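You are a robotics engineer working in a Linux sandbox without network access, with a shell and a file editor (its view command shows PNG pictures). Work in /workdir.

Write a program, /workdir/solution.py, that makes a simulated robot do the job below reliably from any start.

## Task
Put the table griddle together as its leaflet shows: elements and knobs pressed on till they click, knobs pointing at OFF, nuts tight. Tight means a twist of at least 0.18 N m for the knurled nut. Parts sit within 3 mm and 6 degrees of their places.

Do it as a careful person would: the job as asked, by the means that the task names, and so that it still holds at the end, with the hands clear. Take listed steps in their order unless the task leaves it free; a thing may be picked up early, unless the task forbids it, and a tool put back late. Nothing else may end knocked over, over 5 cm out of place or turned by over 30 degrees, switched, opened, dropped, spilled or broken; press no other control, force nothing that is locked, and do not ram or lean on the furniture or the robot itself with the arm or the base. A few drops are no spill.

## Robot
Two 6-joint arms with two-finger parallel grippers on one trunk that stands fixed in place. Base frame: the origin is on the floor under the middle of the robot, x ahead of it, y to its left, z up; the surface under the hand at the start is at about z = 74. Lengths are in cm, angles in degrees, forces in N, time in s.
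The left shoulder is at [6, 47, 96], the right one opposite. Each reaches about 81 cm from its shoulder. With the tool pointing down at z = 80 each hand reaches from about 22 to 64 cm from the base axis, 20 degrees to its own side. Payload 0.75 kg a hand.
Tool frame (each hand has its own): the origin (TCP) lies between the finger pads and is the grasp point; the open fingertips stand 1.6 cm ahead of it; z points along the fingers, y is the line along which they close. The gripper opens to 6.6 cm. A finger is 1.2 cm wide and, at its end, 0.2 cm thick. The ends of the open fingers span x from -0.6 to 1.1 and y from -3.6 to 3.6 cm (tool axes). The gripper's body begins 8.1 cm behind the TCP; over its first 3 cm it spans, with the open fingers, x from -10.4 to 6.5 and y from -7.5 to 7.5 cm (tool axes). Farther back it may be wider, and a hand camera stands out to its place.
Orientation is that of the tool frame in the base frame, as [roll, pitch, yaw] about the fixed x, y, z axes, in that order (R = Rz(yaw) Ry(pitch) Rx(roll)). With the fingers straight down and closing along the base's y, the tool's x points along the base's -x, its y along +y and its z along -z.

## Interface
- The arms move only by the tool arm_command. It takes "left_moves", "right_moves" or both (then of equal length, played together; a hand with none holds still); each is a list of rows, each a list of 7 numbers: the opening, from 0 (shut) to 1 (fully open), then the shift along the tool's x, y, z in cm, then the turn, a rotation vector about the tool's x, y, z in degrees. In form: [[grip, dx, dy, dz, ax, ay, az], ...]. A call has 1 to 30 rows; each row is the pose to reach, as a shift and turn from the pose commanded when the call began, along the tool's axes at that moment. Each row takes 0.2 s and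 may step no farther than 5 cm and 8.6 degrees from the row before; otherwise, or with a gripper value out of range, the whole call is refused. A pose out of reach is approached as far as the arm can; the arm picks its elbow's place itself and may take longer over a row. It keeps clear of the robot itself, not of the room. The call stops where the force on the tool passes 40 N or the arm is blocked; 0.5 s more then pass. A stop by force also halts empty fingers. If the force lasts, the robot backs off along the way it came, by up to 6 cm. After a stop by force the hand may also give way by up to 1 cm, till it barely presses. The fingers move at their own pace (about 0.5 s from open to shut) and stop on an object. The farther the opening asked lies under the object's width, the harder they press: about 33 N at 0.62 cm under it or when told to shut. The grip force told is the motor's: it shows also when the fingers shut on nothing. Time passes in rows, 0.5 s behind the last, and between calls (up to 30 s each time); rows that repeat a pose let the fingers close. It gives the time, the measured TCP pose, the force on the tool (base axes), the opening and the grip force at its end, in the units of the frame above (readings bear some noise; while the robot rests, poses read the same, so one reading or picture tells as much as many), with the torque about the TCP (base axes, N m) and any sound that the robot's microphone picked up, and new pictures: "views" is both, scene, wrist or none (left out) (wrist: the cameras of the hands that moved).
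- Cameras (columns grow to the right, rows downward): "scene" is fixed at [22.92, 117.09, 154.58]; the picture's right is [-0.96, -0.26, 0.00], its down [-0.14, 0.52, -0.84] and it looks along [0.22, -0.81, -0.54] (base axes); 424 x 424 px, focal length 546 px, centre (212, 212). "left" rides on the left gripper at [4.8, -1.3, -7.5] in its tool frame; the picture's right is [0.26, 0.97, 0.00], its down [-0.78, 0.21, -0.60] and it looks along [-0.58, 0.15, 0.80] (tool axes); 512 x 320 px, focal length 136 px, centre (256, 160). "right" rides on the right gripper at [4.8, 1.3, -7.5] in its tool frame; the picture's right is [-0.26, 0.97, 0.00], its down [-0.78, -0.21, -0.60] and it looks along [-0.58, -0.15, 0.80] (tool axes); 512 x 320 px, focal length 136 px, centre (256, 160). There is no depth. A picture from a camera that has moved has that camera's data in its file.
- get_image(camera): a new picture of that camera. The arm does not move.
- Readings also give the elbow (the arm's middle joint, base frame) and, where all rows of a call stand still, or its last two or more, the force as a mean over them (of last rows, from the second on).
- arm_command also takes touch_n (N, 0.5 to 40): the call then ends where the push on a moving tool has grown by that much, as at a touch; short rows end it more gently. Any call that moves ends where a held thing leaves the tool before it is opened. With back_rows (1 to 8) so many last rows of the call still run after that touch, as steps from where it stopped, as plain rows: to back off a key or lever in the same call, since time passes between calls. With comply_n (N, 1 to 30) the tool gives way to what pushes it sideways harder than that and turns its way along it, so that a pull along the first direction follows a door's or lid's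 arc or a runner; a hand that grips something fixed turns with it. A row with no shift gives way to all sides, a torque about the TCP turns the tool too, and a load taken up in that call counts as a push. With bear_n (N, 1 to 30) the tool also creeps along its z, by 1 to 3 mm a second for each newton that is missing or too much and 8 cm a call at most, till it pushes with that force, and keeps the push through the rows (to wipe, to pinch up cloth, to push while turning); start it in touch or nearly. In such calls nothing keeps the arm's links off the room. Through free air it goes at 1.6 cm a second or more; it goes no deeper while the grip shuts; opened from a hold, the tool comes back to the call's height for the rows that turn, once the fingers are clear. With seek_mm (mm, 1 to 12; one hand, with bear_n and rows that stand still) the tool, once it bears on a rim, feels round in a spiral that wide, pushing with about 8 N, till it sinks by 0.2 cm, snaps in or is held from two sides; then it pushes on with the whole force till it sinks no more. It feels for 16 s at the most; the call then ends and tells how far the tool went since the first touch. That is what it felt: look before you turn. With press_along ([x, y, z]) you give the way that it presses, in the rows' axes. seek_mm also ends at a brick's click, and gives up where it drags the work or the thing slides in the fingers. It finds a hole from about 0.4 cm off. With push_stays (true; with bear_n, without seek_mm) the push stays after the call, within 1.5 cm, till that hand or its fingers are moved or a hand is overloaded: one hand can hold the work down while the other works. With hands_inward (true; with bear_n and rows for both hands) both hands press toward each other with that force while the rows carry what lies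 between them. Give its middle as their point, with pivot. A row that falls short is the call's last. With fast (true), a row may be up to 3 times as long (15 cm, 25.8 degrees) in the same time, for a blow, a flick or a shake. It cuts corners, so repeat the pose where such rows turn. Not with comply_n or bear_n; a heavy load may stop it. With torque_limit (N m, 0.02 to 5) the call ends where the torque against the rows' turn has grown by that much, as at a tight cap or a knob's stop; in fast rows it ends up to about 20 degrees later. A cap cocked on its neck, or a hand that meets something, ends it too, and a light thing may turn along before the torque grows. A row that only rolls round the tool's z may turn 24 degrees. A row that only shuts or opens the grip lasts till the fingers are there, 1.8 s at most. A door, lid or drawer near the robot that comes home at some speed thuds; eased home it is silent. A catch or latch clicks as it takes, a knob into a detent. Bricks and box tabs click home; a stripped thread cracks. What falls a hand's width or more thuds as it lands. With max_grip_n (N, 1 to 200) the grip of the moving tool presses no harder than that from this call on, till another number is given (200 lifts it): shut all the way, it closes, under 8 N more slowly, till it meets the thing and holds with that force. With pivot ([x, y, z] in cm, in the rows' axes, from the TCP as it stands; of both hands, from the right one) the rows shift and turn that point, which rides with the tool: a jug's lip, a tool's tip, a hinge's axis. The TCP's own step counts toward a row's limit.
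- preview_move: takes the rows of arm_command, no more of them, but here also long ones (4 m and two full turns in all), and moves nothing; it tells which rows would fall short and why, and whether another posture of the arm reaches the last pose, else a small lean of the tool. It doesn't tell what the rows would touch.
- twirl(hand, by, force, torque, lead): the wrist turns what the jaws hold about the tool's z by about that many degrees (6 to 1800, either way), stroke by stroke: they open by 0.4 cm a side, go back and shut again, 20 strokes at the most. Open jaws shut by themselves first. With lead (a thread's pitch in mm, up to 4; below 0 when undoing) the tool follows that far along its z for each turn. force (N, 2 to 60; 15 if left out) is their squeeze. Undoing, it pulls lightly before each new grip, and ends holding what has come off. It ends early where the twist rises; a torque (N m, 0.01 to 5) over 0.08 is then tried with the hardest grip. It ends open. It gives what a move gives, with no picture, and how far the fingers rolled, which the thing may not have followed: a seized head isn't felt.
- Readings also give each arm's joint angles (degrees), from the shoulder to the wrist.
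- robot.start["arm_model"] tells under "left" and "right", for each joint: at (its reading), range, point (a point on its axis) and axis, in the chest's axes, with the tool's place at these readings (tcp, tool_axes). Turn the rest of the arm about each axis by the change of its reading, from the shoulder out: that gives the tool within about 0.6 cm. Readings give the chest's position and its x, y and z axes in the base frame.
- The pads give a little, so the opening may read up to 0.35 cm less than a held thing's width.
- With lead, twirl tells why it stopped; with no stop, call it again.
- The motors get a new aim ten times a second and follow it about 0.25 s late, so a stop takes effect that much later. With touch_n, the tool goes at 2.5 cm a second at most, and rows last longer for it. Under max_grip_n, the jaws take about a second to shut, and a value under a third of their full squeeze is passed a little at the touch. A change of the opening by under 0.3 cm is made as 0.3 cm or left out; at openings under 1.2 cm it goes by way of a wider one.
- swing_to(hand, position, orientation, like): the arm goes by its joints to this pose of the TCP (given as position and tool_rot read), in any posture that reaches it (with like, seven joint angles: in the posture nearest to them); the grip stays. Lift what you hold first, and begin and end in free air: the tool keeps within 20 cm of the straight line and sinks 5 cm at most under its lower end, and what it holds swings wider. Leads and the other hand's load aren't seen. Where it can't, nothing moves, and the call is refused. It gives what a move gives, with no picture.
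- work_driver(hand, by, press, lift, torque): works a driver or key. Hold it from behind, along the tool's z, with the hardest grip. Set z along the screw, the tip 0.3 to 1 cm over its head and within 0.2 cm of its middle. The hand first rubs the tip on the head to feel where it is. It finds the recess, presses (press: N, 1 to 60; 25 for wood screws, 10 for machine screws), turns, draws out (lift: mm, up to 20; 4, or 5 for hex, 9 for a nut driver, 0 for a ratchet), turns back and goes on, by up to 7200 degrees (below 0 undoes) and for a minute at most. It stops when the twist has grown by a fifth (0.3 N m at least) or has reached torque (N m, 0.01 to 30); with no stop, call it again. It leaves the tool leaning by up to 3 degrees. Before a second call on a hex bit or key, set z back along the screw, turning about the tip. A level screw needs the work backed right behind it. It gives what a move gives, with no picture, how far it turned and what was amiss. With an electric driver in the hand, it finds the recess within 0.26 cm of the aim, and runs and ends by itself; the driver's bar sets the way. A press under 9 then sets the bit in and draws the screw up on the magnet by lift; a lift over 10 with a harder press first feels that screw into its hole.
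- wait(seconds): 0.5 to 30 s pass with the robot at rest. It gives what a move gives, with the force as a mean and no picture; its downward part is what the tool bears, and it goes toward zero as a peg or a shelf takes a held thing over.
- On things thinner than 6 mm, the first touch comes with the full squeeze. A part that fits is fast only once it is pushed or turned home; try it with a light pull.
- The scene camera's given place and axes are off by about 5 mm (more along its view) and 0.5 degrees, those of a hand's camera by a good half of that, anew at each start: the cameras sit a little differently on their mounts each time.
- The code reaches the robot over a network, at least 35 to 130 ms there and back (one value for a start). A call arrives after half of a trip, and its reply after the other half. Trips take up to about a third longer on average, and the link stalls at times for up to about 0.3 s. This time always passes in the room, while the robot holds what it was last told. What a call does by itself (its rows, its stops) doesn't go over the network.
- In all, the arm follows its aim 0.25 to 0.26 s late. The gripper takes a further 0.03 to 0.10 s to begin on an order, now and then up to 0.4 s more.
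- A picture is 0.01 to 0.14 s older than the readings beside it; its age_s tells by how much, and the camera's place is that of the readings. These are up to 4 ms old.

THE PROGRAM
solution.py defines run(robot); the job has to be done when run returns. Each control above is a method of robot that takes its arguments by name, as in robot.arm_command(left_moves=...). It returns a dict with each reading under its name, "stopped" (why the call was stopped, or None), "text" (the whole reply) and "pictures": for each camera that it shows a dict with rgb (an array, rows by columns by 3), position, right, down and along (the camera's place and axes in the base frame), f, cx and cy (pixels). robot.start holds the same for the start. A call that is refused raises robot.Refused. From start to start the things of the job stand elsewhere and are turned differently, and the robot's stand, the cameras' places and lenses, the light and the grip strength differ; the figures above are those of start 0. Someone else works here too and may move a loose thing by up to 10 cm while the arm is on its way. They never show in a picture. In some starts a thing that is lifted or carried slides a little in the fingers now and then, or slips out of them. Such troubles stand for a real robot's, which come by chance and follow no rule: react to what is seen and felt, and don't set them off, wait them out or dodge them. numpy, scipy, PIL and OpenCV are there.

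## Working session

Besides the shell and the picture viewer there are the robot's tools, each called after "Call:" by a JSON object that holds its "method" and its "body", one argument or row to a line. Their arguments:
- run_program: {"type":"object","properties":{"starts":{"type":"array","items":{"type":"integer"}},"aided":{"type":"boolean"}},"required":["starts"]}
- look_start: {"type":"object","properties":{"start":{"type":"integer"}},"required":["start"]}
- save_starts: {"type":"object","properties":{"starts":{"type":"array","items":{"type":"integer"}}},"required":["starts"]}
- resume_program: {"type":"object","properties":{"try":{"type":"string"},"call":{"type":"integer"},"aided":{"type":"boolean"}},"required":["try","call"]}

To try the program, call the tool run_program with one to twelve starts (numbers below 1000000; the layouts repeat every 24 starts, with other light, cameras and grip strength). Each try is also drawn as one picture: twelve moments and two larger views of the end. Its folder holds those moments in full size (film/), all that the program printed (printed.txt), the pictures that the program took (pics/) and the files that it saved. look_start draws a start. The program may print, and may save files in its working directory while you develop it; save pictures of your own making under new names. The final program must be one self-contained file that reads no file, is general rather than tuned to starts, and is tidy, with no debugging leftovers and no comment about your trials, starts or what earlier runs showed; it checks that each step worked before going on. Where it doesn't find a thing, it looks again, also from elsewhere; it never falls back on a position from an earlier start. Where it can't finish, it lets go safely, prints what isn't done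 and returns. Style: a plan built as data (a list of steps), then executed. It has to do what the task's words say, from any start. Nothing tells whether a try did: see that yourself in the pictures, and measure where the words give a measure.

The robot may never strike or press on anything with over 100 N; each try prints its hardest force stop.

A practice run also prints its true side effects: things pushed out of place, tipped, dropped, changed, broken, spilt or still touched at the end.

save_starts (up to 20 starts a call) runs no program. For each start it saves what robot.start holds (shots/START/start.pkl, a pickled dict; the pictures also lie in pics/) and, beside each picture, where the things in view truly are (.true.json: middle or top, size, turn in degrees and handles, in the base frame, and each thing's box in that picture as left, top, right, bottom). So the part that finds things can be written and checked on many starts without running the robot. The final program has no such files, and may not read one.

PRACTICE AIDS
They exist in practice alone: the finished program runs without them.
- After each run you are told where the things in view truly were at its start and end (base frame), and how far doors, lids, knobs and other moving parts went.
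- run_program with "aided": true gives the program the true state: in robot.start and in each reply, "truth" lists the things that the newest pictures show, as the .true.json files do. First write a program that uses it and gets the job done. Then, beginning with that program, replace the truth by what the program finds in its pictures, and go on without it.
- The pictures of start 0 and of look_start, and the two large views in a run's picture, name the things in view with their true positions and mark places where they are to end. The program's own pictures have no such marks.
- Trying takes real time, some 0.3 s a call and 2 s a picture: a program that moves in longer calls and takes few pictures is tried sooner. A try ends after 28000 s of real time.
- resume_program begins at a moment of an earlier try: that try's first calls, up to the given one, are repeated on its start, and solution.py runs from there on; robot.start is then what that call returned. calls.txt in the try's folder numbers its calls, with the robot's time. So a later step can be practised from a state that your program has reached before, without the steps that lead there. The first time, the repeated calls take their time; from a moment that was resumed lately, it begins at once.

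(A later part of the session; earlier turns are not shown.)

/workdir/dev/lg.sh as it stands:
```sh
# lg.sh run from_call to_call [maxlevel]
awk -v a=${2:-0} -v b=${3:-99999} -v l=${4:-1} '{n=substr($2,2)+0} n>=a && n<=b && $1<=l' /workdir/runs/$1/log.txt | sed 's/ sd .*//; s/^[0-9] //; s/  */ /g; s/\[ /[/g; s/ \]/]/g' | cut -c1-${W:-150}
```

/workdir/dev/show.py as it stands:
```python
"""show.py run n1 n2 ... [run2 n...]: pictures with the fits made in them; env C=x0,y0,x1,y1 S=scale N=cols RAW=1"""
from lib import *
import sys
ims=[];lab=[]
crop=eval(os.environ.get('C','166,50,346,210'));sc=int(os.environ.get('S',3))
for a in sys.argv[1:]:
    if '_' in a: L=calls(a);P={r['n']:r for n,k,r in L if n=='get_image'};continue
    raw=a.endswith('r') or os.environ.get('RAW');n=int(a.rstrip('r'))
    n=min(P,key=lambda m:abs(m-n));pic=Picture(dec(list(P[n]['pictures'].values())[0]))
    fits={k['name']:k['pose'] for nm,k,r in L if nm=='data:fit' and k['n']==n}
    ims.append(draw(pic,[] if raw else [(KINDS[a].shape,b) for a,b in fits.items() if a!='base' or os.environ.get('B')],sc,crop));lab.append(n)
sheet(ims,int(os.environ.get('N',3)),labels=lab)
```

View /workdir/v/a.png

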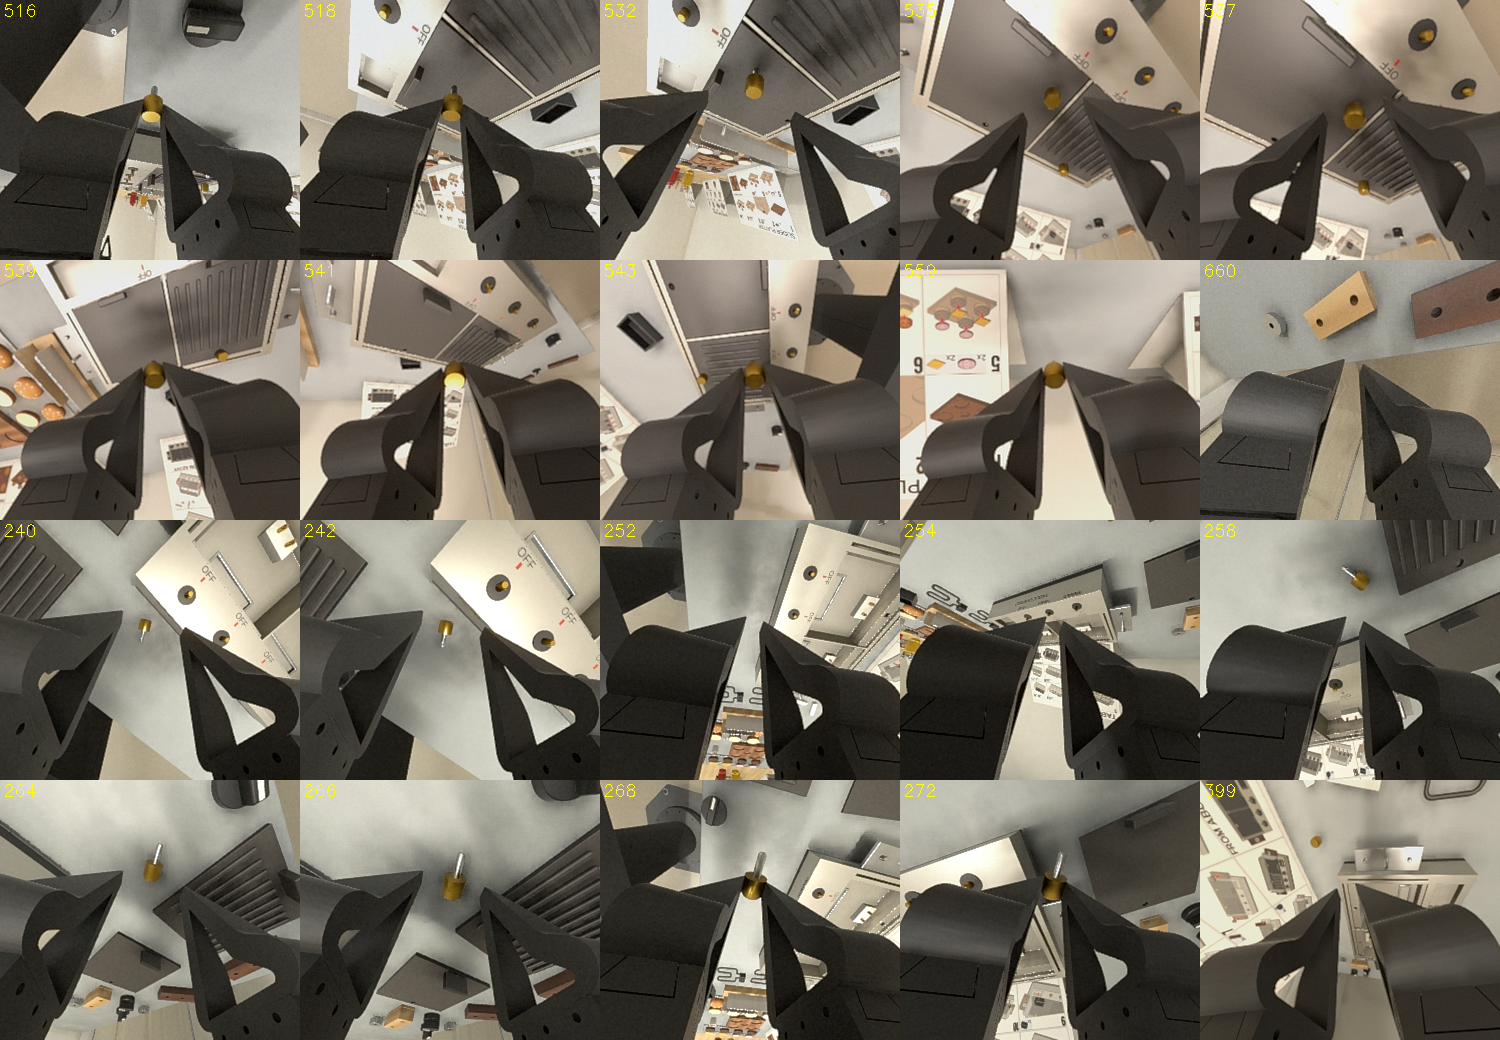

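```bash
cd /workdir/dev; sed -n 1,135p src/j_survey.py; W=170 sh lg.sh 043_start103 238 267 2 | grep -v candid
```

```text
# --------------------------------------------------------------------------------------
# Moving about and looking: calibrating the arms and finding the things.
# --------------------------------------------------------------------------------------

PEEP = 1.3  # the opening at which the fingers hide least
AHEAD = np.array([50.0, 0.0, TABLE])
TABLE_VIEWS = ((32, 36), (44, 36), (56, 36), (68, 36), (77, 32), (64, 20), (50, 20), (37, 20), (32, 4))
# Shift of the target from the base's middle, distance, roll, lean outward and sideways.
BASE_VIEWS = ((-3, 3, 21, 40, 0, 0), (-3, 0, 19, 110, 20, 15), (-3, 5, 21, 40, 35, -15),
              (-4, 0, 19, -20, 10, 18), (-3, 4, 22, -70, 25, -12))


class Surveyor:
    def __init__(self, robot):
        self.robot, self.world = robot, World()
        self.arms = [Arm(robot, hand) for hand in HANDS]

    def other(self, arm):
        return self.arms[arm is self.arms[0]]

    def nearest_first(self, point):
        return sorted(self.arms, key=lambda arm: norm(point - SHOULDERS[arm.hand]))

    def lift_needed(self, arm, poses, opening, gap):
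        """How far poses must be raised for the hand and its load to clear everything by a gap."""
        points = [BODY_POINTS, finger_points(opening)]
        if arm.load:
            points.append(carry(arm.held, arm.load.kind.shape.samples[::3, :3]))
        depth = self.world.relief(arm.load).depth(poses, np.vstack(points), 1.0 if gap < 1 else 2.0)
        return np.maximum(depth + gap, 0)

    def route(self, arm, pose, opening):
        """Poses that lead to a pose: up, across over everything in the way, and down."""
        start = arm.pose
        line = np.array([tool_pose(arm.hand, joints + arm.known.offsets)
                         for joints in arm.line(arm.joints, arm.joints_at(pose), 6)])
        lifts = self.lift_needed(arm, line, max(opening, arm.width), 1.8)
        if not lifts.any():
            return [pose]
        level = (line[:, 2, 3] + lifts)[lifts > 0].max()
        return [raised(end, max(level - end[2, 3], 0)) for end in (start, pose)] + [pose]

    def carrying_route(self, arm, pose):
        """Poses that keep a load low, and as far as can be off the table's edge and other things."""
        line = tool_pose(arm.hand, np.array([arm.joints] + arm.line(arm.joints, arm.joints_at(pose), 7))
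                         + arm.known.offsets)
        aside = unit(np.cross((pose - arm.pose)[:3, 3], UP))
        bow = np.minimum(1.5 * np.sin(np.linspace(0, np.pi, len(line))), 1)[:, None] * aside
        outline, routes = carry(arm.held, arm.load.kind.shape.samples[::3, :3]), []
        leaflet = Relief(self.world.named("leaflet"))
        for width in (0, -3, 3, -6, 6, -10, 10, -15, 15):
            poses = line.copy()
            poses[:, :3, 3] += width * bow
            steps = np.linalg.norm(np.diff(carry(poses, outline)[..., :2], axis=0), axis=-1).max(axis=1)
            way = np.r_[0, np.cumsum(steps)]
            least = poses[:, 2, 3] - 20 + self.lift_needed(arm, raised(poses, -20), arm.width, 1.8)
            least[[0, -1]] = np.maximum(least, poses[:, 2, 3])[[0, -1]]
            poses[:, 2, 3] = (least - 1.2 * np.maximum(np.abs(way - way[:, None]) - 1, 0)).max(axis=1)
            middles = carry(poses, outline).mean(axis=1)
            risk = 1 + (middles[:, 2] - TABLE) / 3 * (1 + 2 * sum(
                ~self.world.in_work_area(middles, margin) for margin in (0, 2, 4, 6, 8, 10, 12)))
            risk += 100 * sum(leaflet.depth(poses, np.vstack([outline, BODY_POINTS]), gap) > 0.5 for gap in (3, 6))
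            routes.append((risk[1:] @ steps + 1e3 * np.maximum(1 - arm.margin(poses), 0).sum()
                           + 1e4 * np.maximum(1 - trunk_gap(arm.hand, arm.joints_at(poses)), 0).sum(), poses))
        return [*min(routes, key=lambda route: route[0])[1], pose]

    def park(self, arm):
        pose = shift(30, 48 * arm.side, 98) @ DOWN
        if norm((arm.pose - pose)[:3, 3]) > 4:
            arm.move(*self.route(arm, pose, arm.opening))

    def travel(self, arm, pose, opening=None):
        """Takes a hand to a pose in free air, once the other hand is out of its way."""
        self.park(self.other(arm))
        opening = arm.opening if opening is None else opening
        if arm.load: bench_drop(self, arm, pose)  #D
        if arm.load:
            arm.glide(self.carrying_route(arm, pose), 10)
        else:
            arm.move(*self.route(arm, pose, opening), opening=opening)
        arm.fix_aim()

    def view(self, arm, target, distance, roll=None, lean=0, aside=0):
        """A picture of a point, past the fingers; None if the arm can't get there."""
        bearing = np.arctan2(*(np.array(target) - SHOULDERS[arm.hand])[1::-1]) / RAD
        roll = -bearing - 15 * arm.side if roll is None else roll
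        for angle in range(lean, 70, 3):
            pose = (flat_pose(*target, bearing) @ turn(x=aside) @ turn(y=-angle) @ turn(z=roll)
                    @ DOWN @ shift(-3.0, 0, 7.5 - distance))
            if arm.margin(pose) > 3:
                self.travel(arm, raised(pose, self.lift_needed(arm, pose, PEEP, 2.0)), PEEP)
                return arm.picture()
        return None

    def side_view(self, arm, thing, lean):
        """A picture of a long thing's broad side, with both its ends in sight."""
        bearing = np.arctan2(*(thing.middle - SHOULDERS[arm.hand])[1::-1]) / RAD
        roll = (yaw_of(thing.pose) - bearing) % 180 - 90
        return self.view(arm, thing.middle, 23, roll, round(lean * np.cos(roll * RAD)), lean * np.sin(roll * RAD))

    def close_looks(self, thing):
        """Pictures of a thing from nearby, from several sides."""
        arm = self.nearest_first(thing.middle)[0]
        distance = 14 + 0.25 * norm(np.ptp(thing.kind.shape.samples[:, :3], axis=0))
        lean = 22 * self.world.way_out(thing.points).any()
        pictures = [self.view(arm, thing.middle, distance, *angles)
                    for angles in ((0, lean), (60, lean + 20), (-50, lean, 15))]
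        return self.world.mark_backdrop([picture for picture in pictures if picture], thing)

    def overview(self, point):
        """A picture of the table around a point from each hand."""
        pictures = [self.view(arm, point + (0, 9 * arm.side, 0), 27) for arm in self.arms]
        return [picture for picture in pictures if picture]

    def find_cameras(self):
        """Finds from the open fingers where each camera truly sits on its hand."""
        for arm in self.arms:
            arm.fix_aim()
            pictures = [arm.picture(masked=False)]
            self.park(arm)
            pictures.append(arm.picture(masked=False))
            arm.move(flat_pose(44, 28 * arm.side, 94, -15 * arm.side) @ DOWN)
            pictures.append(arm.picture(masked=False))
            fits = [finger_fit(picture, arm.known.mount, arm.width, 1.2) for picture in pictures]
            note(1, "mount", [(round(f.quality, 2), inverse(f.pose)[:3, 3]) for f in fits])  #D
            arm.known.mount = inverse(max(fits, key=lambda fit: fit.quality).pose)

    def find_base(self, point):
        """Finds the base roughly, in the scene picture or else in the hands' pictures around a point."""
        shape, found = KINDS["base"].shape, []
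        for arm, x, y in [(None, 0, 0)] + [(arm, x, y * arm.side) for x, y in ((0, 8), (6, -4), (-10, 16))
                                           for arm in self.arms]:
            if arm:
                picture = self.view(arm, point + (x, y, DECK), 28)
            else:
[238 420s] examine [(0.6, 42.0, 13.9, 74.8, 90), (0.57, 42.1, 14.0, 74.9, 88), (0.5, 42.4, 14.4, 75.3, 180), (0.47, 42.7, 14.4, 75.1, 157), (0.5, 42.0, 14.5, 75.8, 0), (0
[238 420s] FOUND lock pin [40.44 12.91 74.77] 89.99 
[238 420s] clear [('lock pin', 12.0)]
[238 420s] pick lock pin left [40.44 12.91 74.78] lean 114.0 skew None opening 2.86 [-50.96 42.89 88.58 30.96 51.97 74.91]
[240 427s] measure lock pin q 0.77 share 1.0 surprise 0.74 [-0.11 0.05 0.14 2.33 -0.08 -0.]
[242 430s] measure lock pin q 0.73 share 1.0 surprise 0.8 [-0.04 0.05 0. 1.1 -0.08 -0.]
[247 447s] gripped 0.0 of 1.56 [-0.09 0.05 -0.11 -0.28 0.09 -0.04]
[247 447s] TROUBLE the fingers missed the lock pin
[262 477s] examine [(0.63, 38.2, 20.3, 74.8, 90), (0.59, 38.2, 20.4, 74.7, 85), (0.48, 38.5, 20.8, 75.3, 180), (0.51, 38.6, 20.8, 75.4, 171), (0.47, 37.9, 21.0, 75.9, 0),
[262 477s] FOUND lock pin [36.56 19.35 74.78] 89.97 
[262 477s] clear [('lock pin', 8.7)]
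[262 477s] pick lock pin left [36.56 19.35 74.78] lean 90.0 skew None opening 2.86 [-37.4 33.51 103.57 -0.7 44.67 -71.18]
[264 486s] measure lock pin q 0.55 share 1.0 surprise 0.4 [0.02 0.1 0.02 2.2 0.06 -0.]
[266 488s] measure lock pin q 0.48 share 1.0 surprise 0.7 [-0.01 -0.05 0.01 -0.74 0.15 0.]
[266 488s] TROUBLE the lock pin is not seen where it should be
```

```bash
cd /workdir/dev; cat src/f_arm.py
```

```text
# --------------------------------------------------------------------------------------
# The arms. Poses are where the tool truly is; aims are the joint angles it is told.
# --------------------------------------------------------------------------------------

ROW_CM, ROW_DEGREES, ROW_ROLL, ROWS_PER_CALL = 4.8, 8.3, 23.0, 30
ROLL = np.eye(6)[5]
STIFFNESS = np.array([105.0, 460.0, 395.0, 135.0, 240.0, 18.0])  # N cm for each degree
WAIST_STRAIN = 6.7  # the waist's motor gives out a little beyond this many degrees

# Friction leaves each joint about this far from its aim after it moved up or down its range.
# The arm's weight adds a sag that grows as it reaches out.
LAGS = np.array([(-0.13, 0.08, 0.13, -0.12, -0.3, -0.13), (0.13, 1.6, 0.6, 0.17, 0.08, 0.13)])
SAG = np.array([0.0, 0.6, 0.34, 0.0, 0.0, 0.0])
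RUN_UP = np.array([0.3, 0.0, 0.6, 0.4, 0.3, 0.4])


class Trouble(Exception):
    """A step did not work out as planned."""


class Missing(Trouble):
    """A thing is not seen where it was."""

    def __init__(self, thing):
        super().__init__(f"the {thing.name} is not seen where it should be")
        self.thing = thing


class Askew(Trouble):
    """A thing sits askew on its seat, and it is known how."""


class Occupied(Trouble):
    """Something lies at a spot that seemed to be free."""

    def __init__(self, point):
        super().__init__("something lies at the spot that was chosen")
        self.point = point


class Impasse(Trouble):
    """Trying again would not help."""


class Arm:
    def __init__(self, robot, hand):
        self.robot, self.hand = robot, hand
        self.side = 1 if hand == "left" else -1
        self.friction = LAGS.copy()
        self.mishaps = []
        self.opening = OPEN
        self.load = self.held = self.gripped = self.origin = None
        self.clicked = False
        self.read(robot.start)
        self.aim, self.aim_known = self.joints, False
        picture = Picture(robot.start["pictures"][hand])
        self.known = Calibration(hand, inverse(tool_pose(hand, self.joints)) @ picture.pose)

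    def read(self, reply):
        pose = shift(*reply[self.hand + "_position"])
        pose[:3, :3] = Rotation.from_euler("xyz", reply[self.hand + "_tool_rot"], True).as_matrix()
        self.joints = joints_for(self.hand, pose)
        self.width = reply[self.hand + "_grip_width"]
        for sound in re.findall(r"\b(?:snap|click|pop)\b", reply["text"]):
            self.clicked = sound != "pop"
        self.force = np.array(reply[self.hand + "_contact_force"])

    @property
    def pose(self):
        return tool_pose(self.hand, self.joints + self.known.offsets)

    @property
    def lags(self):
        return self.lags_at(self.joints)

    def lags_at(self, joints):
        return self.friction + SAG * max(joints[1] / 60, 0) ** 3

    def joints_at(self, poses):
        return joints_for(self.hand, poses) - self.known.offsets

    def margin(self, poses):
        return joint_margin(self.joints_at(poses))

    def picture(self, masked=True):
        picture = Picture(self.robot.get_image(camera=self.hand)["pictures"][self.hand])
        picture.hand, picture.joints = self.hand, self.joints
        picture.pose = self.known.camera(self.joints)
        if masked:
            picture.covered = finger_mask(picture, self.known.mount, self.width)
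        picture.n = self.robot._n  #D
        return picture

    def lose_aim(self):
        """Rows count from the last aim. After a stop, that is only known roughly."""
        self.aim = np.clip(self.joints - self.lags.mean(axis=0), JOINT_LOW, JOINT_HIGH)
        self.aim_known = False

    def fix_aim(self):
        """In free air, sets the aim anew."""
        if not self.aim_known:
            pose = tool_pose(self.hand, self.aim)
            like = np.insert(self.aim * (-self.side, 1, 1, -self.side, 1, -self.side), 2, 0)
            angles = Rotation.from_matrix(pose[:3, :3]).as_euler("xyz", degrees=True)
            try:
                self.read(self.robot.swing_to(hand=self.hand, position=pose[:3, 3].tolist(),
                                              orientation=angles.tolist(), like=like.tolist()))
            except self.robot.Refused:
                return
            self.aim_known = True

    def line(self, start, end, speed):
        """Joint readings, a row apart, that take the tool straight from one to another."""
        first, last = tool_pose(self.hand, start), tool_pose(self.hand, end)
        swing = norm((jacobian(self.hand, (start + end) / 2) @ (end - start))[3:])
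        rows = int(max(norm((last - first)[:3, 3]) / (0.2 * speed), swing / 7.5)) + 1
        steps = np.r_[0.4, np.ones(rows - 1), 0.5, 0.15] if rows > 2 else np.ones(rows)
        path = []
        for part in np.cumsum(steps) / steps.sum():
            between = start + part * (end - start)
            pose = tool_pose(self.hand, between)
            pose[:3, 3] = (first + part * (last - first))[:3, 3]
            joints = between + wrap(joints_for(self.hand, pose) - between)
            path.append(np.clip(joints, JOINT_LOW, JOINT_HIGH))
        return path

    def aims_for(self, path, least=0.02):
        """The aims that draw the joints along a path in spite of their friction."""
        aims, aim, reached = [], self.aim, self.joints
        for joints in path:
            moves = np.abs(joints - reached) > least
            aim = np.where(moves, joints - np.where(joints > reached, *self.lags_at(joints)), aim)
            reached = np.where(moves, joints, reached)
            aims.append(aim)
        return aims

    def track(self, *poses, speed=20.0):
        """The aims that go straight from pose to pose through free air."""
        path = [self.joints]
        for pose in poses:
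            path += self.line(path[-1], self.joints_at(pose), speed)
        return self.aims_for(path[1:] + path[-1:])

    def move(self, *poses, speed=20.0, opening=None):
        self.play(self.track(*poses, speed=speed), opening)

    def glide(self, poses, speed):
        """Goes along closely spaced poses, speeding up and slowing down gently."""
        poses = np.array([self.pose, *poses])
        steps = [to_twist(inverse(a) @ b) for a, b in zip(poses, poses[1:])]
        rows = np.cumsum([0] + [max(norm(step[:3]) / (0.2 * speed), norm(step[3:]) / 7, 1e-6) for step in steps])
        paces = np.r_[0.25, 0.5, 0.75, np.ones(max(int(rows[-1]) - 2, 0)), 0.75, 0.5, 0.25, 0]
        times = np.cumsum(paces) / paces.sum() * rows[-1]
        self.play(self.aims_for(np.array([np.interp(times, rows, joint) for joint in self.joints_at(poses).T]).T))

    def play(self, aims, opening=None):
        if opening is not None:
            self.opening = opening
        play_together({self: aims})

    def grip(self, opening):
        self.play([self.aim] * 2, opening)

    def slopes(self, point):
        """How a point of the tool shifts, and the tool turns, for one degree of each joint."""
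        slopes = adjoint(shift(*-point)) @ jacobian(self.hand, self.joints + self.known.offsets)
        return np.kron(np.eye(2), self.pose[:3, :3]) @ slopes

    def error(self, pose, point):
        """The shift of a point of the tool, and the turn, that would take it to a pose."""
        now = self.pose
        return np.r_[carry(pose, point) - carry(now, point), to_twist(pose @ inverse(now))[3:]]

    def strain(self, force, point=BITE):
        """How far the aims must lie beyond the joints to put a force on a point of the tool."""
        return self.slopes(point)[:3].T @ force / RAD / STIFFNESS

    def lean(self, force):
        """The strain for a sideways force. The wrist is given more, against its friction."""
        return self.strain(force) * (1, 1, 1, 1, 3, 1)

    def steps(self, point, way):
        """The joint steps that shift a point of the tool a short way while the elbow rests."""
        slopes = self.slopes(point) * np.c_[[1, 1, 1, 0.02, 0.02, 0.1]] * (1, 1, 0, 1, 1, 1)
        return np.linalg.pinv(slopes, 1e-5)[:, :3] @ way

    def approach(self, pose, point=BITE, clear=0.0, beyond=0.0, up=UP):
        """Comes down on a pose precisely: every joint takes a run-up and slows down.

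        Over the last clear cm the way is straight, against up. Beyond is for feeling what lies there.
        """
        goal, down = self.joints_at(pose), self.steps(point, -up)
        ways = np.where(down < -0.02, -1, 1)
        path = [self.joints - down * max(clear + 0.6 + self.error(pose, point)[2], 0)]
        for left in (1, 1, 0.65, 0.4, 0.2, 0.07, 0):
            path.append(goal - down * (clear + 0.7 * left) - ways * RUN_UP * left)
        for left in np.linspace(1, 0, int(np.ceil((clear + beyond) / 0.22)) + 1)[1:]:
            path.append(goal + down * (beyond - (clear + beyond) * left ** 1.4))
        self.play(self.aims_for(path, 1e-6))
        if not beyond:
            slot = (ways < 0) * 1, range(6)
            self.friction[slot] += 0.3 * np.clip(self.joints - self.aim - self.lags[slot], -0.3, 0.3)
        note(3, "approach", self.error(pose, point), "lag", self.joints - self.aim, "F", self.force)  #D

    def arrive(self, pose, clear, up=UP):
        """Approaches a pose, and again if the first time leaves the fingers off their place."""
        drift = np.zeros(3)
        for _ in range(3):
            self.approach(shift(*drift) @ pose, clear=clear, up=up)
            error = self.error(pose, BITE)[:3]
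            if norm(error) > 1.0:
                raise Trouble("the hand does not get to its place")
            if norm(error * (0.5, 0.5, 1)) < 0.17:
                return
            drift += 0.4 * error

    def land(self, pose, point):
        """Comes down short of a pose, and goes on in small steps until something bears the tool."""
        self.approach(raised(pose, 0.35), point, 0.3, 0.05)
        start = self.error(pose, point)[2]
        for way in np.arange(0.1, 1.2, 0.1):
            self.ramp(self.steps(point, -0.1 * UP), 1)
            note(3, "land", way, self.error(pose, point)[2] - start, self.force)  #D
            if self.error(pose, point)[2] - start < way - 0.13:
                return

    def ramp(self, steps, rows, **options):
        """Moves the aims on by some steps, evenly."""
        play_together({self: np.linspace(self.aim, self.aim + steps, rows + 1)[1:]}, **options)

    def relax(self):
        """Stops pushing."""
        self.ramp(self.joints - self.lags.mean(axis=0) - self.aim, 2)

    def bear(self, force, point=BITE):
        """Presses down with about this force on what the tool touches."""
        strain = self.strain(-force * UP, point)
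        self.ramp(self.joints + strain - np.where(strain > 0, *self.lags) - self.aim, 4)

    def sway(self, force):
        """Leans to all sides in turn, and twists a little to and fro."""
        angles = np.arange(12) * np.pi / 3
        self.play([self.aim + self.lean(force * np.array([np.cos(angle), np.sin(angle), 0]))
                   + ROLL * 0.7 * force * np.sin(angle / 2) for angle in angles] + [self.aim])

    def rub(self, force):
        """Leans one way and then the other in a light touch, and presses down at each end."""
        self.bear(2)
        strokes = ((0.5, 0), (1, 0), (1, 0), (1, 0), (1, 4), (1, 8), (1, 8), (0.5, 2), (0, 0))
        self.play([self.aim + self.lean(side * part * force) + self.strain(-down * UP)
                   for side in (1, -1) for part, down in strokes])


def play_together(tracks, **options):
    """Sends aims for one arm or both. Rows too long for one step are split."""
    arms, rows = list(tracks), [np.array([arm.aim for arm in tracks])]
    for row in range(max(map(len, tracks.values()))):
        ahead = [np.clip([track[min(row, len(track) - 1)] for track in tracks.values()],
                         JOINT_LOW - 0.6, JOINT_HIGH + 0.6)]
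        while ahead:
            steps = [to_twist(inverse(tool_pose(arm.hand, old)) @ tool_pose(arm.hand, new))
                     for arm, old, new in zip(arms, rows[-1], ahead[-1])]
            if all(norm(step[:3]) < ROW_CM and norm(step[3:]) < (ROW_DEGREES if norm(step[:5]) > 1e-6 else ROW_ROLL)
                   for step in steps):
                rows.append(ahead.pop())
            else:
                ahead.append((rows[-1] + ahead[-1]) / 2)
    for first in range(1, len(rows), ROWS_PER_CALL):
        batch, moves = np.array(rows[first:first + ROWS_PER_CALL]), {}
        for arm, aims in zip(arms, np.swapaxes(batch, 0, 1)):
            back, grip = inverse(tool_pose(arm.hand, arm.aim)), min(arm.opening / OPEN, 1.0)
            moves[arm.hand + "_moves"] = [
                np.r_[grip, to_twist(back @ tool_pose(arm.hand, aim))].tolist() for aim in aims]
        reply = arms[0].robot.arm_command(**moves, **options)
        for arm, aim in zip(arms, batch[-1]):
            arm.read(reply)
            arm.aim = aim
            if reply["stopped"] or f"{arm.hand} hand out of reach" in reply["text"]:
                arm.lose_aim()
        # A call also ends where open fingers come off a thing that both have touched; that does no harm.
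        came_off = re.search(r"row (\d+).*left the tool", reply["stopped"] or "")
        if came_off and all(arm.opening for arm in arms):
            left = rows[first + int(came_off[1]):] or rows[-1:]
            return play_together(dict(zip(arms, np.swapaxes(left, 0, 1))), **options)
        if reply["stopped"]:
            raise Trouble(f"the arm stopped ({reply['stopped']})")
```

```bash
cd /workdir/dev; C=216,90,296,170 S=4 N=5 python show.py 043_start107 535 537 043_start103 242 264 266 043_start107 535r 537r 043_start103 242r 264r 266r; W=190 sh lg.sh 043_start103 242 247 3; sed -n 1,200p src/d_vision.py
```

```text
[242 430s] measure lock pin q 0.73 share 1.0 surprise 0.8 [-0.04 0.05 0. 1.1 -0.08 -0.]
[244 438s] approach [0.11 -0.19 0.24 -0.24 -0.14 -0.07] lag [-0.09 0.25 0.42 -0.16 -0.24 0.09] F [-1.9 1. 2.3]
[246 446s] approach [0.12 -0.21 0.11 -0.61 -0.21 -0.04] lag [-0.14 0.28 0.26 -0.2 0.3 0.31] F [-0.1 -0.2 1.5]
[247 447s] gripped 0.0 of 1.56 [-0.09 0.05 -0.11 -0.28 0.09 -0.04]
[247 447s] TROUBLE the fingers missed the lock pin
# --------------------------------------------------------------------------------------
# Vision: fitting shapes to the edges in a picture.
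# --------------------------------------------------------------------------------------

DIRECTIONS = 16
EDGE_LEVEL = 4.0


def sample(image, pixels):
    """Bilinear samples at pixel positions of shape (rows, columns, 2)."""
    return cv2.remap(image, (pixels - 0.5).astype(np.float32), None, cv2.INTER_LINEAR,
                     borderMode=cv2.BORDER_REPLICATE)


def restored(rgb):
    """A picture brought to a standard brightness and, as far as it goes, sharpness."""
    grey = rgb.mean(axis=2)
    soft = cv2.GaussianBlur(grey, (0, 0), 1.5)
    slope, soft_slope = (np.hypot(*np.gradient(image)) + 1e-3 for image in (grey, soft))
    edges = cv2.Canny(soft.astype(np.uint8), 20, 40) > 0
    if edges.sum() < 100:
        return rgb
    edges &= soft_slope >= np.percentile(soft_slope[edges], 75)
    variance = 1.5 ** 2 / max(np.median(slope[edges] / soft_slope[edges]) ** 2 - 1, 1.0)
    passed = np.exp(-2 * np.pi ** 2 * max(variance - 0.5, 0) * np.fft.fftfreq(15) ** 2)
    passed = np.outer(passed, passed)
    kernel = np.fft.fftshift(np.fft.ifft2(passed / (passed ** 2 + 0.03)).real)
    gain = np.clip(150 / np.percentile(grey, 75), 0.9, 1.8)
    return np.maximum(cv2.filter2D(rgb, -1, gain * kernel / kernel.sum()), 0)


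def edge_features(pixels, normals):
    """Coordinates in which edges are close if they are at the same place and parallel."""
    x, y = normals.T
    return np.c_[pixels, 4 * (x * x - y * y), 8 * x * y]


class Picture:
    """A camera picture, with its camera's pose as read and maps of its edges."""

    def __init__(self, data):
        self.rgb = restored(np.asarray(data["rgb"], np.float32))
        self.focal, self.centre = float(data["f"]), np.array([data["cx"], data["cy"]], float)
        self.size = np.array(self.rgb.shape[1::-1])
        self.pose = shift(*data["position"])
        axes = np.array([data["right"], data["down"], data["along"]]).T
        self.pose[:3, :3] = Rotation.from_matrix(axes).as_matrix()
        self.covered = np.zeros(self.rgb.shape[:2], bool)
        self.maps, self.backdrop = {}, None

    def project(self, points):
        """Pixel positions of points in the camera's frame."""
        return points[..., :2] / np.maximum(points[..., 2:], 0.1) * self.focal + self.centre

    def rays(self, pixels):
        plane = (np.asarray(pixels, float) - self.centre) / self.focal
        return np.concatenate([plane, np.ones_like(plane[..., :1])], axis=-1)

    def shows(self, pixels, border=3):
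        inside = ((pixels > border) & (pixels < self.size - border)).all(axis=-1)
        index = np.clip(pixels, 0, self.size - 1).astype(int)
        return inside & ~self.covered[index[..., 1], index[..., 0]]

    def hues(self, points):
        """How much more red than blue it is at those of some points that it shows from nearby."""
        ahead = carry(inverse(self.pose), points)
        pixels = self.project(ahead)
        red, _, blue = np.log(sample(self.rgb, pixels[None])[0].clip(0) + 8).T
        return (red - blue)[self.shows(pixels) & (np.linalg.norm(ahead, axis=1) < 45)]

    def thin_edges(self):
        """Rows, columns, strengths (0 to 1) and gradient directions of the edge pixels."""
        if "thin" not in self.maps:
            smooth = cv2.GaussianBlur(self.rgb, (0, 0), 0.6)
            dx, dy = (cv2.Sobel(smooth, cv2.CV_32F, *order).astype(np.int16)
                      for order in ((1, 0), (0, 1)))
            rows, cols = np.nonzero((cv2.Canny(dx, dy, 14, 20, L2gradient=True) > 0)
                                    & ~self.covered)
            dx, dy = dx[rows, cols] / 8, dy[rows, cols] / 8
            pick = np.arange(len(rows)), np.argmax(dx * dx + dy * dy, axis=1)
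            size = np.hypot(dx[pick], dy[pick]) - 1.2
            self.maps["thin"] = rows, cols, size / (size + EDGE_LEVEL), np.arctan2(dy, dx)[pick]
        return self.maps["thin"]

    def set_backdrop(self, outlines):
        """From now on, edges that run along these outlines of known things hardly count."""
        self.backdrop = cKDTree(np.vstack([edge_features(outline.pixels, outline.normals) for outline in outlines]))
        rows, cols, strength, angle = self.thin_edges()
        known = self.accounts_for(np.c_[cols, rows] + 0.5, np.c_[np.cos(angle), np.sin(angle)])
        self.maps = {"thin": (rows, cols, strength * (1 - 0.7 * known), angle)}

    def accounts_for(self, pixels, normals):
        if self.backdrop is None:
            return np.zeros(len(pixels), bool)
        return np.isfinite(self.backdrop.query(edge_features(pixels, normals), distance_upper_bound=2.7)[0])

    def forget(self):
        """Frees the memory that the edge maps take."""
        self.maps = {key: value for key, value in self.maps.items() if key == "thin"}

    def edge_map(self, cell):
        """Edge strength by direction, first signed and then unsigned, in square cells."""
        if cell not in self.maps:
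            rows, cols, strength, angle = self.thin_edges()
            width, height = -(-self.size // cell)
            nearest = np.round(angle / (2 * np.pi) * DIRECTIONS).astype(int)
            stack = np.zeros((DIRECTIONS * 3 // 2, height, width), np.float32)
            for way in (nearest - 1, nearest, nearest + 1):
                match = np.cos(angle - way * 2 * np.pi / DIRECTIONS) ** 8
                np.add.at(stack, (way % DIRECTIONS, rows // cell, cols // cell),
                          strength * match * 2.5 / cell)
            for way in range(DIRECTIONS):
                stack[way] = np.minimum(cv2.GaussianBlur(stack[way], (5, 5), 1.0), 0.9)
            half = DIRECTIONS // 2
            stack[DIRECTIONS:] = np.maximum(stack[:half], stack[half:DIRECTIONS])
            stack = (stack * 255).astype(np.uint8)
            unknown = self.covered[::cell, ::cell].copy()
            unknown[[0, -1]] = unknown[:, [0, -1]] = True
            stack[:, unknown] = 50
            self.maps[cell] = stack
        return self.maps[cell]


class Outline:
    """The edges of a shape as a picture should show them, at a pose in the camera's frame."""

    def __init__(self, picture, shape, pose, others=(), shaded=False):
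        self.picture = picture
        seen = shape.seen_from(inverse(pose)[:3, 3], shaded)
        ahead = carry(pose, seen[0])
        keep = (ahead[:, 2] > 1.5) & picture.shows(picture.project(ahead))
        for other, other_pose in others:
            back = inverse(other_pose)
            keep[keep] = ~other.hides(back[:3, 3], carry(back, ahead[keep]), shape.clearance)
        self.share = seen[3][keep].sum() / max(seen[3].sum(), 1e-9)
        self.points, self.tangents, self.tones, self.weights = (a[keep] for a in seen)
        self.place(pose)

    def place(self, pose):
        """Sets pixels, their normals and how they move with a twist in the shape's frame."""
        rot, ahead = pose[:3, :3], carry(pose, self.points)
        depth = np.maximum(ahead[:, 2], 0.5)[:, None, None]
        slope = (rot[:2] - ahead[:, :2, None] / depth * rot[2]) * self.picture.focal / depth
        along = unit(np.einsum("nij,nj->ni", slope, self.tangents))
        self.pixels = self.picture.project(ahead)
        self.normals = np.c_[along[:, 1], -along[:, 0]]
        self.motion = np.concatenate([slope, np.cross(self.points[:, None], slope) * RAD], axis=2)

    def channels(self):
        angle = np.arctan2(self.normals[:, 1], self.normals[:, 0]) + np.pi * (self.tones < 0)
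        way = np.round(angle / (2 * np.pi) * DIRECTIONS).astype(np.int32) % DIRECTIONS
        return np.where(self.tones == EITHER, DIRECTIONS + way % (DIRECTIONS // 2), way)

    def scores(self, twists, cell, most=220):
        """How well the outline lies on edges after each of many small twists."""
        pick = np.linspace(0, len(self.points) - 1, min(most, len(self.points))).astype(int)
        stack = self.picture.edge_map(cell)
        index = self.channels()[pick]
        for axis in (1, 0):
            length = stack.shape[2 - axis]
            place = twists.astype(np.float32) @ (self.motion[pick, axis].T / cell).astype(np.float32)
            place += (self.pixels[pick, axis] / cell).astype(np.float32)
            index = index * length + np.clip(place, 0, length - 1).astype(np.int32)
        weights = self.weights[pick] / self.weights[pick].sum() / 255
        return np.einsum("ij,j->i", stack.ravel().take(index), weights.astype(np.float32))

    def nearest_edges(self, width):
        """For each sample, the offset in pixels to the best edge near it, and its strength."""
        steps = np.arange(-np.ceil(2 * width) - 1.5, np.ceil(2 * width) + 1.6, 0.5)
        line = self.pixels[:, None] + steps[:, None] * self.normals[:, None]
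        aside = (self.normals[:, ::-1] * (0.9, -0.9))[:, None]
        profile = sum(sample(self.picture.rgb, line + k * aside) for k in (-1, 0, 1)) / 3
        slope = profile[:, 2:] - profile[:, :-2]
        tones = self.tones[:, None, None].astype(np.float32)
        slope = np.where(tones == EITHER, slope, np.maximum(slope * tones, 0))
        size = np.sqrt(np.einsum("ijk,ijk->ij", slope, slope) / 3)
        before, peak, after = size[:, :-2], size[:, 1:-1], size[:, 2:]
        real = (peak >= before) & (peak > after) & (peak > 0.3 * size.max(axis=1)[:, None])
        offsets = steps[2:-2] + 0.25 * (before - after) / np.minimum(before + after - 2 * peak, -1e-6)
        strength = np.maximum(peak - 1.2, 0) * real
        strength = strength / (strength + EDGE_LEVEL) * np.exp(-0.5 * (offsets / width) ** 2)
        pick = np.arange(len(size)), strength.argmax(axis=1)
        return np.where(strength[pick] > 0, offsets[pick], 0), strength[pick]


@dataclass
class Fit:
    """A shape's pose in the camera's frame, and how well the picture bears it out."""
    pose: np.ndarray
    covariance: np.ndarray
    quality: float = 0.0
    share: float = 0.0
    count: int = 0
    surprise: float = 0.0
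    information: np.ndarray = None

    @property
    def evidence(self):
        """The quality, discounted where little of the shape is in sight."""
        return self.quality * min(self.share / 0.35, 1)
```

View /workdir/v/a.png

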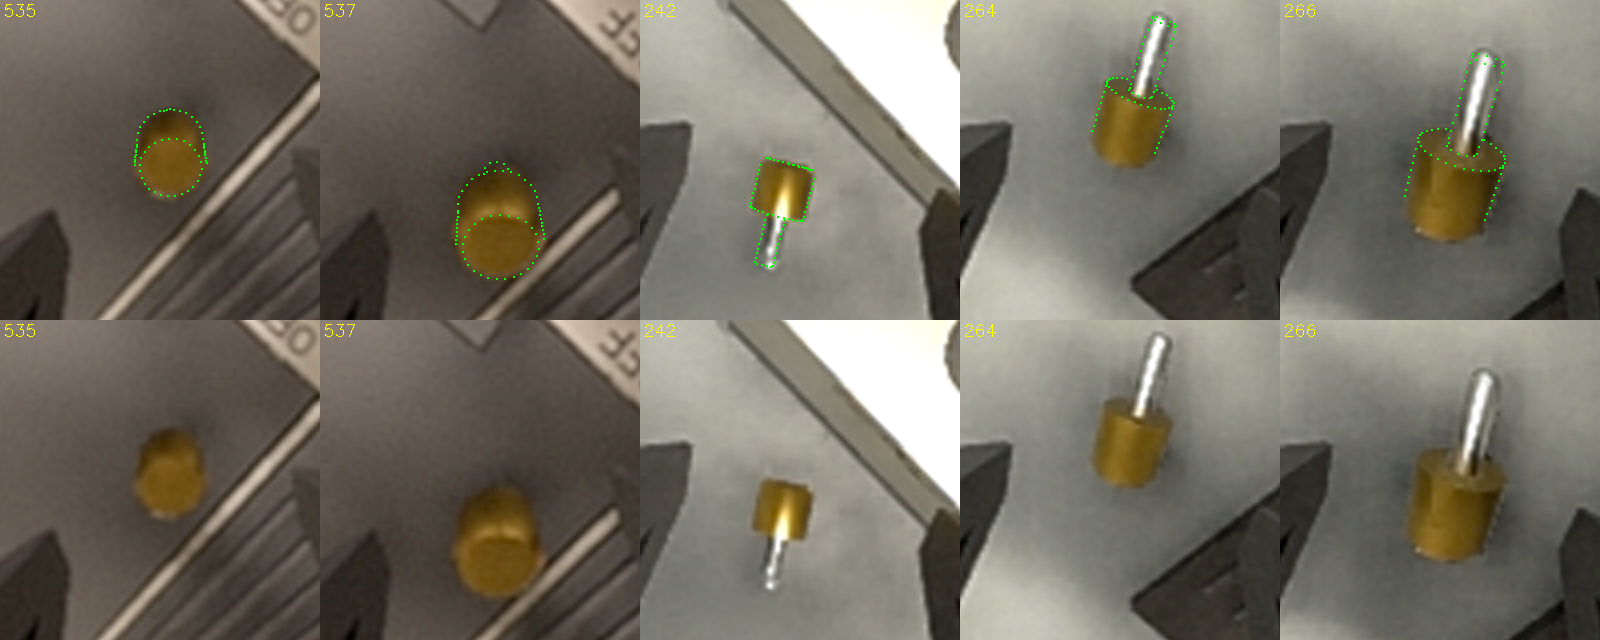

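```bash
cd /workdir/dev; W=170 sh lg.sh 043_start104 100 306 0;  W=170 sh lg.sh 043_start104 520 568 2 | grep -v candid; echo; W=170 sh lg.sh 043_start112 270 304 1; W=170 sh lg.sh 043_start109 905 925 2
```

```text
[106 189s] set down pin block [62.6 -29.6 74.] -63.54
[118 207s] pick knob left [37. 9.98 74.] lean 0.0 skew None opening 2.2 [-49.76 41.07 85.56 -0.56 52.1 -58.74]
[127 223s] set down knob [32.6 12.4 74.] -124.9
[140 240s] pick knob left [37.99 -2.02 74.] lean 12.0 skew None opening 2.2 [-53.97 54.75 58.65 -10.51 57.19 50.16]
[149 254s] set down knob [61.4 32.8 74.] -55.2
[161 273s] pick knob left [35.64 3.62 74.] lean 18.0 skew None opening 2.2 [-58.37 39.5 90.63 12.27 32.72 -33.01]
[169 286s] set down knob [66.2 29.2 74.] -130.57
[185 308s] pick lock pin right [35.89 -6.41 74.] lean 0.0 skew None opening 2.86 [52.91 43.98 77.84 1.05 58.42 16.34]
[188 316s] TROUBLE the lock pin is not seen where it should be
[200 338s] FOUND lock pin [39.21 -9.55 77.26] 179.99 
[200 338s] TIP OVER lock pin 0.12 right
[247 424s] FOUND lock pin [41. -12.73 74.85] 90.01 
[247 424s] pick lock pin right [41.31 -20.24 74.] lean 0.0 skew None opening 2.86 [36.41 34.46 96.67 1.05 49.1 19.84]
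[255 438s] set down lock pin [30.2 -27.2 74.] 30.15
[267 453s] pick lock pin left [41. -12.73 74.78] lean 54.0 skew None opening 2.86 [-56.83 57.3 63.25 -18.24 23.92 -153.15]
[278 476s] set down lock pin [44.6 34. 74.] -112.97
[306 529s] FOUND lock pin [30.31 -27.09 73.92] 0.03 
[524 946s] measure base q 0.88 share 0.24 surprise 0.17 [0.01 0.01 0.03 -0.12 0.12 0.01]
[524 946s] CHECK lock pin seated 0.66 astray 0.71 share 0.68 [0.04 -0.05 0.21] [3.5 1.53 -0.78] True
[524 946s] == step 11 cpu 121.36
[524 946s] choose 0.03 [(4.1, 'left')]
[524 946s] pick lock pin left [44.51 33.95 74.] lean 54.0 skew None opening 2.86 [3.41 46.65 93.5 -48.52 75.94 144.26]
[527 955s] measure lock pin q 0.84 share 1.0 surprise 0.53 [0.01 -0.03 0.01 -0.11 0.09 2.53]
[529 958s] measure lock pin q 0.82 share 1.0 surprise 0.92 [-0.03 0.04 -0.04 -0.04 -0.29 0.03]
[531 962s] gripped 1.44 of 1.56 [-0.17 -0.07 -0.07 0.17 -0.02 -0.16]
[533 964s] measure lock pin q 0.86 share 0.52 surprise 2.27 [-0.09 -0.08 -0.07 -0.83 3.03 0.19]
[535 971s] measure lock pin q 0.68 share 0.52 surprise 3.07 [-0.06 -0.04 -0.1 0.37 3.77 -0.18]
[535 971s] measure base q 0.76 share 0.2 surprise 0.55 [-0.08 -0.11 -0.03 0.03 0.08 0.41]
[537 974s] measure lock pin q 0.66 share 0.52 surprise 2.21 [-0.07 -0.05 -0.08 -0.31 2.79 0.05]
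[537 974s] measure base q 0.82 share 0.23 surprise 1.74 [0.21 0.09 -0.07 0.22 0.04 -0.07]
[538 978s] peck 0 offset [0. 0.] at [0.09 -0.13 1.61 -0.76 -0.37 0.11] sunk 0.09 of 0.62
[539 981s] peck 1 offset [-0.05 0.05] at [-0.04 -0.09 1.61 -0.8 -0.34 -0.07] sunk 0.09 of 0.6
[540 985s] peck 2 offset [0.01 -0.1] at [0. -0.17 1.61 -0.48 -0.53 -0.09] sunk 0.09 of 0.58
[541 988s] peck 3 offset [0.08 0.1] at [0. 0.12 1.51 -0.64 -0.42 0.] sunk 0.19 of 0.56
[542 992s] peck 4 offset [-0.14 -0.03] at [-0.14 -0.11 1.6 -0.53 -0.53 -0.05] sunk 0.1 of 0.54
[544 994s] SLID True 0.67 0.77 1.18 [-0.09 -0.01 0.15 -0.39 -0.2 0.81] knocked
[544 994s] measure lock pin q 0.77 share 0.49 surprise 1.18 [0.14 -0. -0.1 0.74 2.39 -0.17]
[544 994s] measure base q 0.8 share 0.23 surprise 1.05 [-0. 0.01 -0.1 0.25 0.03 -0.07]
[545 998s] peck 5 offset [0.14 -0.09] at [0.21 -0.07 1.47 -0.46 -0.48 0.17] sunk 0.23 of 0.52
[546 1002s] peck 6 offset [-0.05 0.17] at [-0.08 0.34 0.91 -0.18 -0.1 -0.08] sunk 0.79 of 0.5
[547 1002s] SLID True 0.7 0.78 0.89 [0.02 0. -0.01 0.59 8.76 -1.32] knocked
[547 1002s] measure lock pin q 0.78 share 0.37 surprise 0.89 [-0.45 -0.02 -0.06 -0.26 10.37 -0.13]
[547 1002s] second look False [-0.39 0.67 0.85]
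[549 1005s] SLID False 0.65 0.71 0.61 [0.01 0. -0.02 -0.14 -2.25 0.45] knocked
[549 1005s] measure lock pin q 0.65 share 0.43 surprise 0.51 [0.03 0.01 -0.02 -0.02 -0.71 0.03]
[549 1005s] measure base q 0.84 share 0.22 surprise 1.6 [-0.21 -0.02 -0.08 0.08 -0.17 -0.11]
[549 1005s] TROUBLE the lock pin is held so that its seat is out of reach
[551 1008s] set down lock pin [44.59 33.93 73.96] -110.44
[553 1015s] measure lock pin q 0.72 share 0.47 surprise 0.75 [-0.02 -0.02 -0.04 -0.56 0.39 0.11]
[562 1025s] landed [-0. -0.06 -0.28]
[564 1027s] SAID arm_command ['heard: thud']
[565 1029s] SAID arm_command ['heard: thud']
[567 1031s] measure lock pin q 0.43 share 1.0 surprise 3.28 [0.51 -0.41 0.32 0.09 1.6 -0.16]
[567 1031s] TROUBLE the lock pin is not seen where it should be

[271 458s] gripped 1.27 of 1.4 [0.13 0. 0.09 -0. 0.29 -0.11]
[279 475s] peck 0 offset [0. 0.] at [0.02 0.15 -0.1 0.09 -0.03 0.01] sunk 0.7 of 0.42
[282 482s] rub [0.02 0.03 -0.1 0.17 0.42 0.01] [-3.6 -4.2 8.]
[284 487s] sink 3 [-0.05 0.14 -0.14 0.41 0.14 0.98] drop 0 [0.9 2.3 14.]
[289 493s] CHECK ceramic rest seated 0.83 astray 0.84 share 0.8 [0.05 -0.02 -0.11] [0.45 0.19 -0.19] True
[289 493s] == step 3 cpu 76.16
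[289 493s] choose 0.76 [(inf, None), (19.6, 'right')]
[289 493s] pick ceramic rest right [69.26 -20.9 74.] lean 42.0 skew [28.1 0. 31.21] opening 5.16 [13.53 65.78 46.82 43.69 44.07 -67.78]
[291 497s] TROUBLE the ceramic rest is not seen where it should be
[303 520s] examine [(0.77, 74.3, -24.4, 74.4, 0), (0.75, 74.8, -24.4, 74.2, 54), (0.41, 74.8, -24.4, 74.6, 90), (0.76, 74.8, -24.4, 74.3, 125)]
[303 520s] FOUND ceramic rest [74.27 -24.43 73.85] 0.04 
[303 520s] choose 0.76 [(inf, None), (inf, None)]
[303 520s] STOPPED no grip takes the ceramic rest to its place
[906 1718s] slot end [-0.12 -0.01 -0.03] [0.6 1.3 13.1]
[911 1723s] measure base q 0.86 share 0.2 surprise 0.21 [-0.04 -0.01 0.07 -0.02 -0. -0.02]
[911 1723s] CHECK short guard seated 0.8 astray 0.78 share 0.7 [0.14 -0.09 -0.13] [-0.76 -1.76 0.46] True
[913 1727s] measure base q 0.78 share 0.47 surprise 0.39 [0.11 0.06 0.08 -0.11 0.13 0.08]
[913 1727s] CHECK ENDS short guard right 0.86 0.68 [0.08 0.01 -0.09 0.03 -0.04 0.02]
[913 1727s] == step 18 cpu 138.21
[913 1727s] choose 0.6 [(0.6, 'right')]
[913 1727s] pick long guard right [53.13 -36.2 74.6] lean 12.0 skew None opening 1.57 [14.09 31.1 96.03 -4.28 42.72 28.51]
[915 1733s] measure long guard q 0.77 share 0.52 surprise 0.96 [0.41 -0.25 0.05 0.17 -0.07 0.17]
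[917 1735s] measure long guard q 0.7 share 0.52 surprise 0.83 [0.03 -0.01 -0.01 0.25 -0.19 0.03]
[919 1739s] gripped 0.24 of 0.27 [0.02 -0.01 -0.1 -0.07 0.21 0.08]
[921 1741s] measure long guard q 0.76 share 0.25 surprise 1.47 [-0.05 0.04 0.02 0.17 0.54 -0.02]
[922 1744s] SAID arm_command stopped in row 8 (right hand): the held thing left the tool; the commanded pose is now the measured one []
[922 1744s] TROUBLE the arm stopped (stopped in row 8 (right hand): the held thing left the tool; the commanded pose is now the measured one)
```

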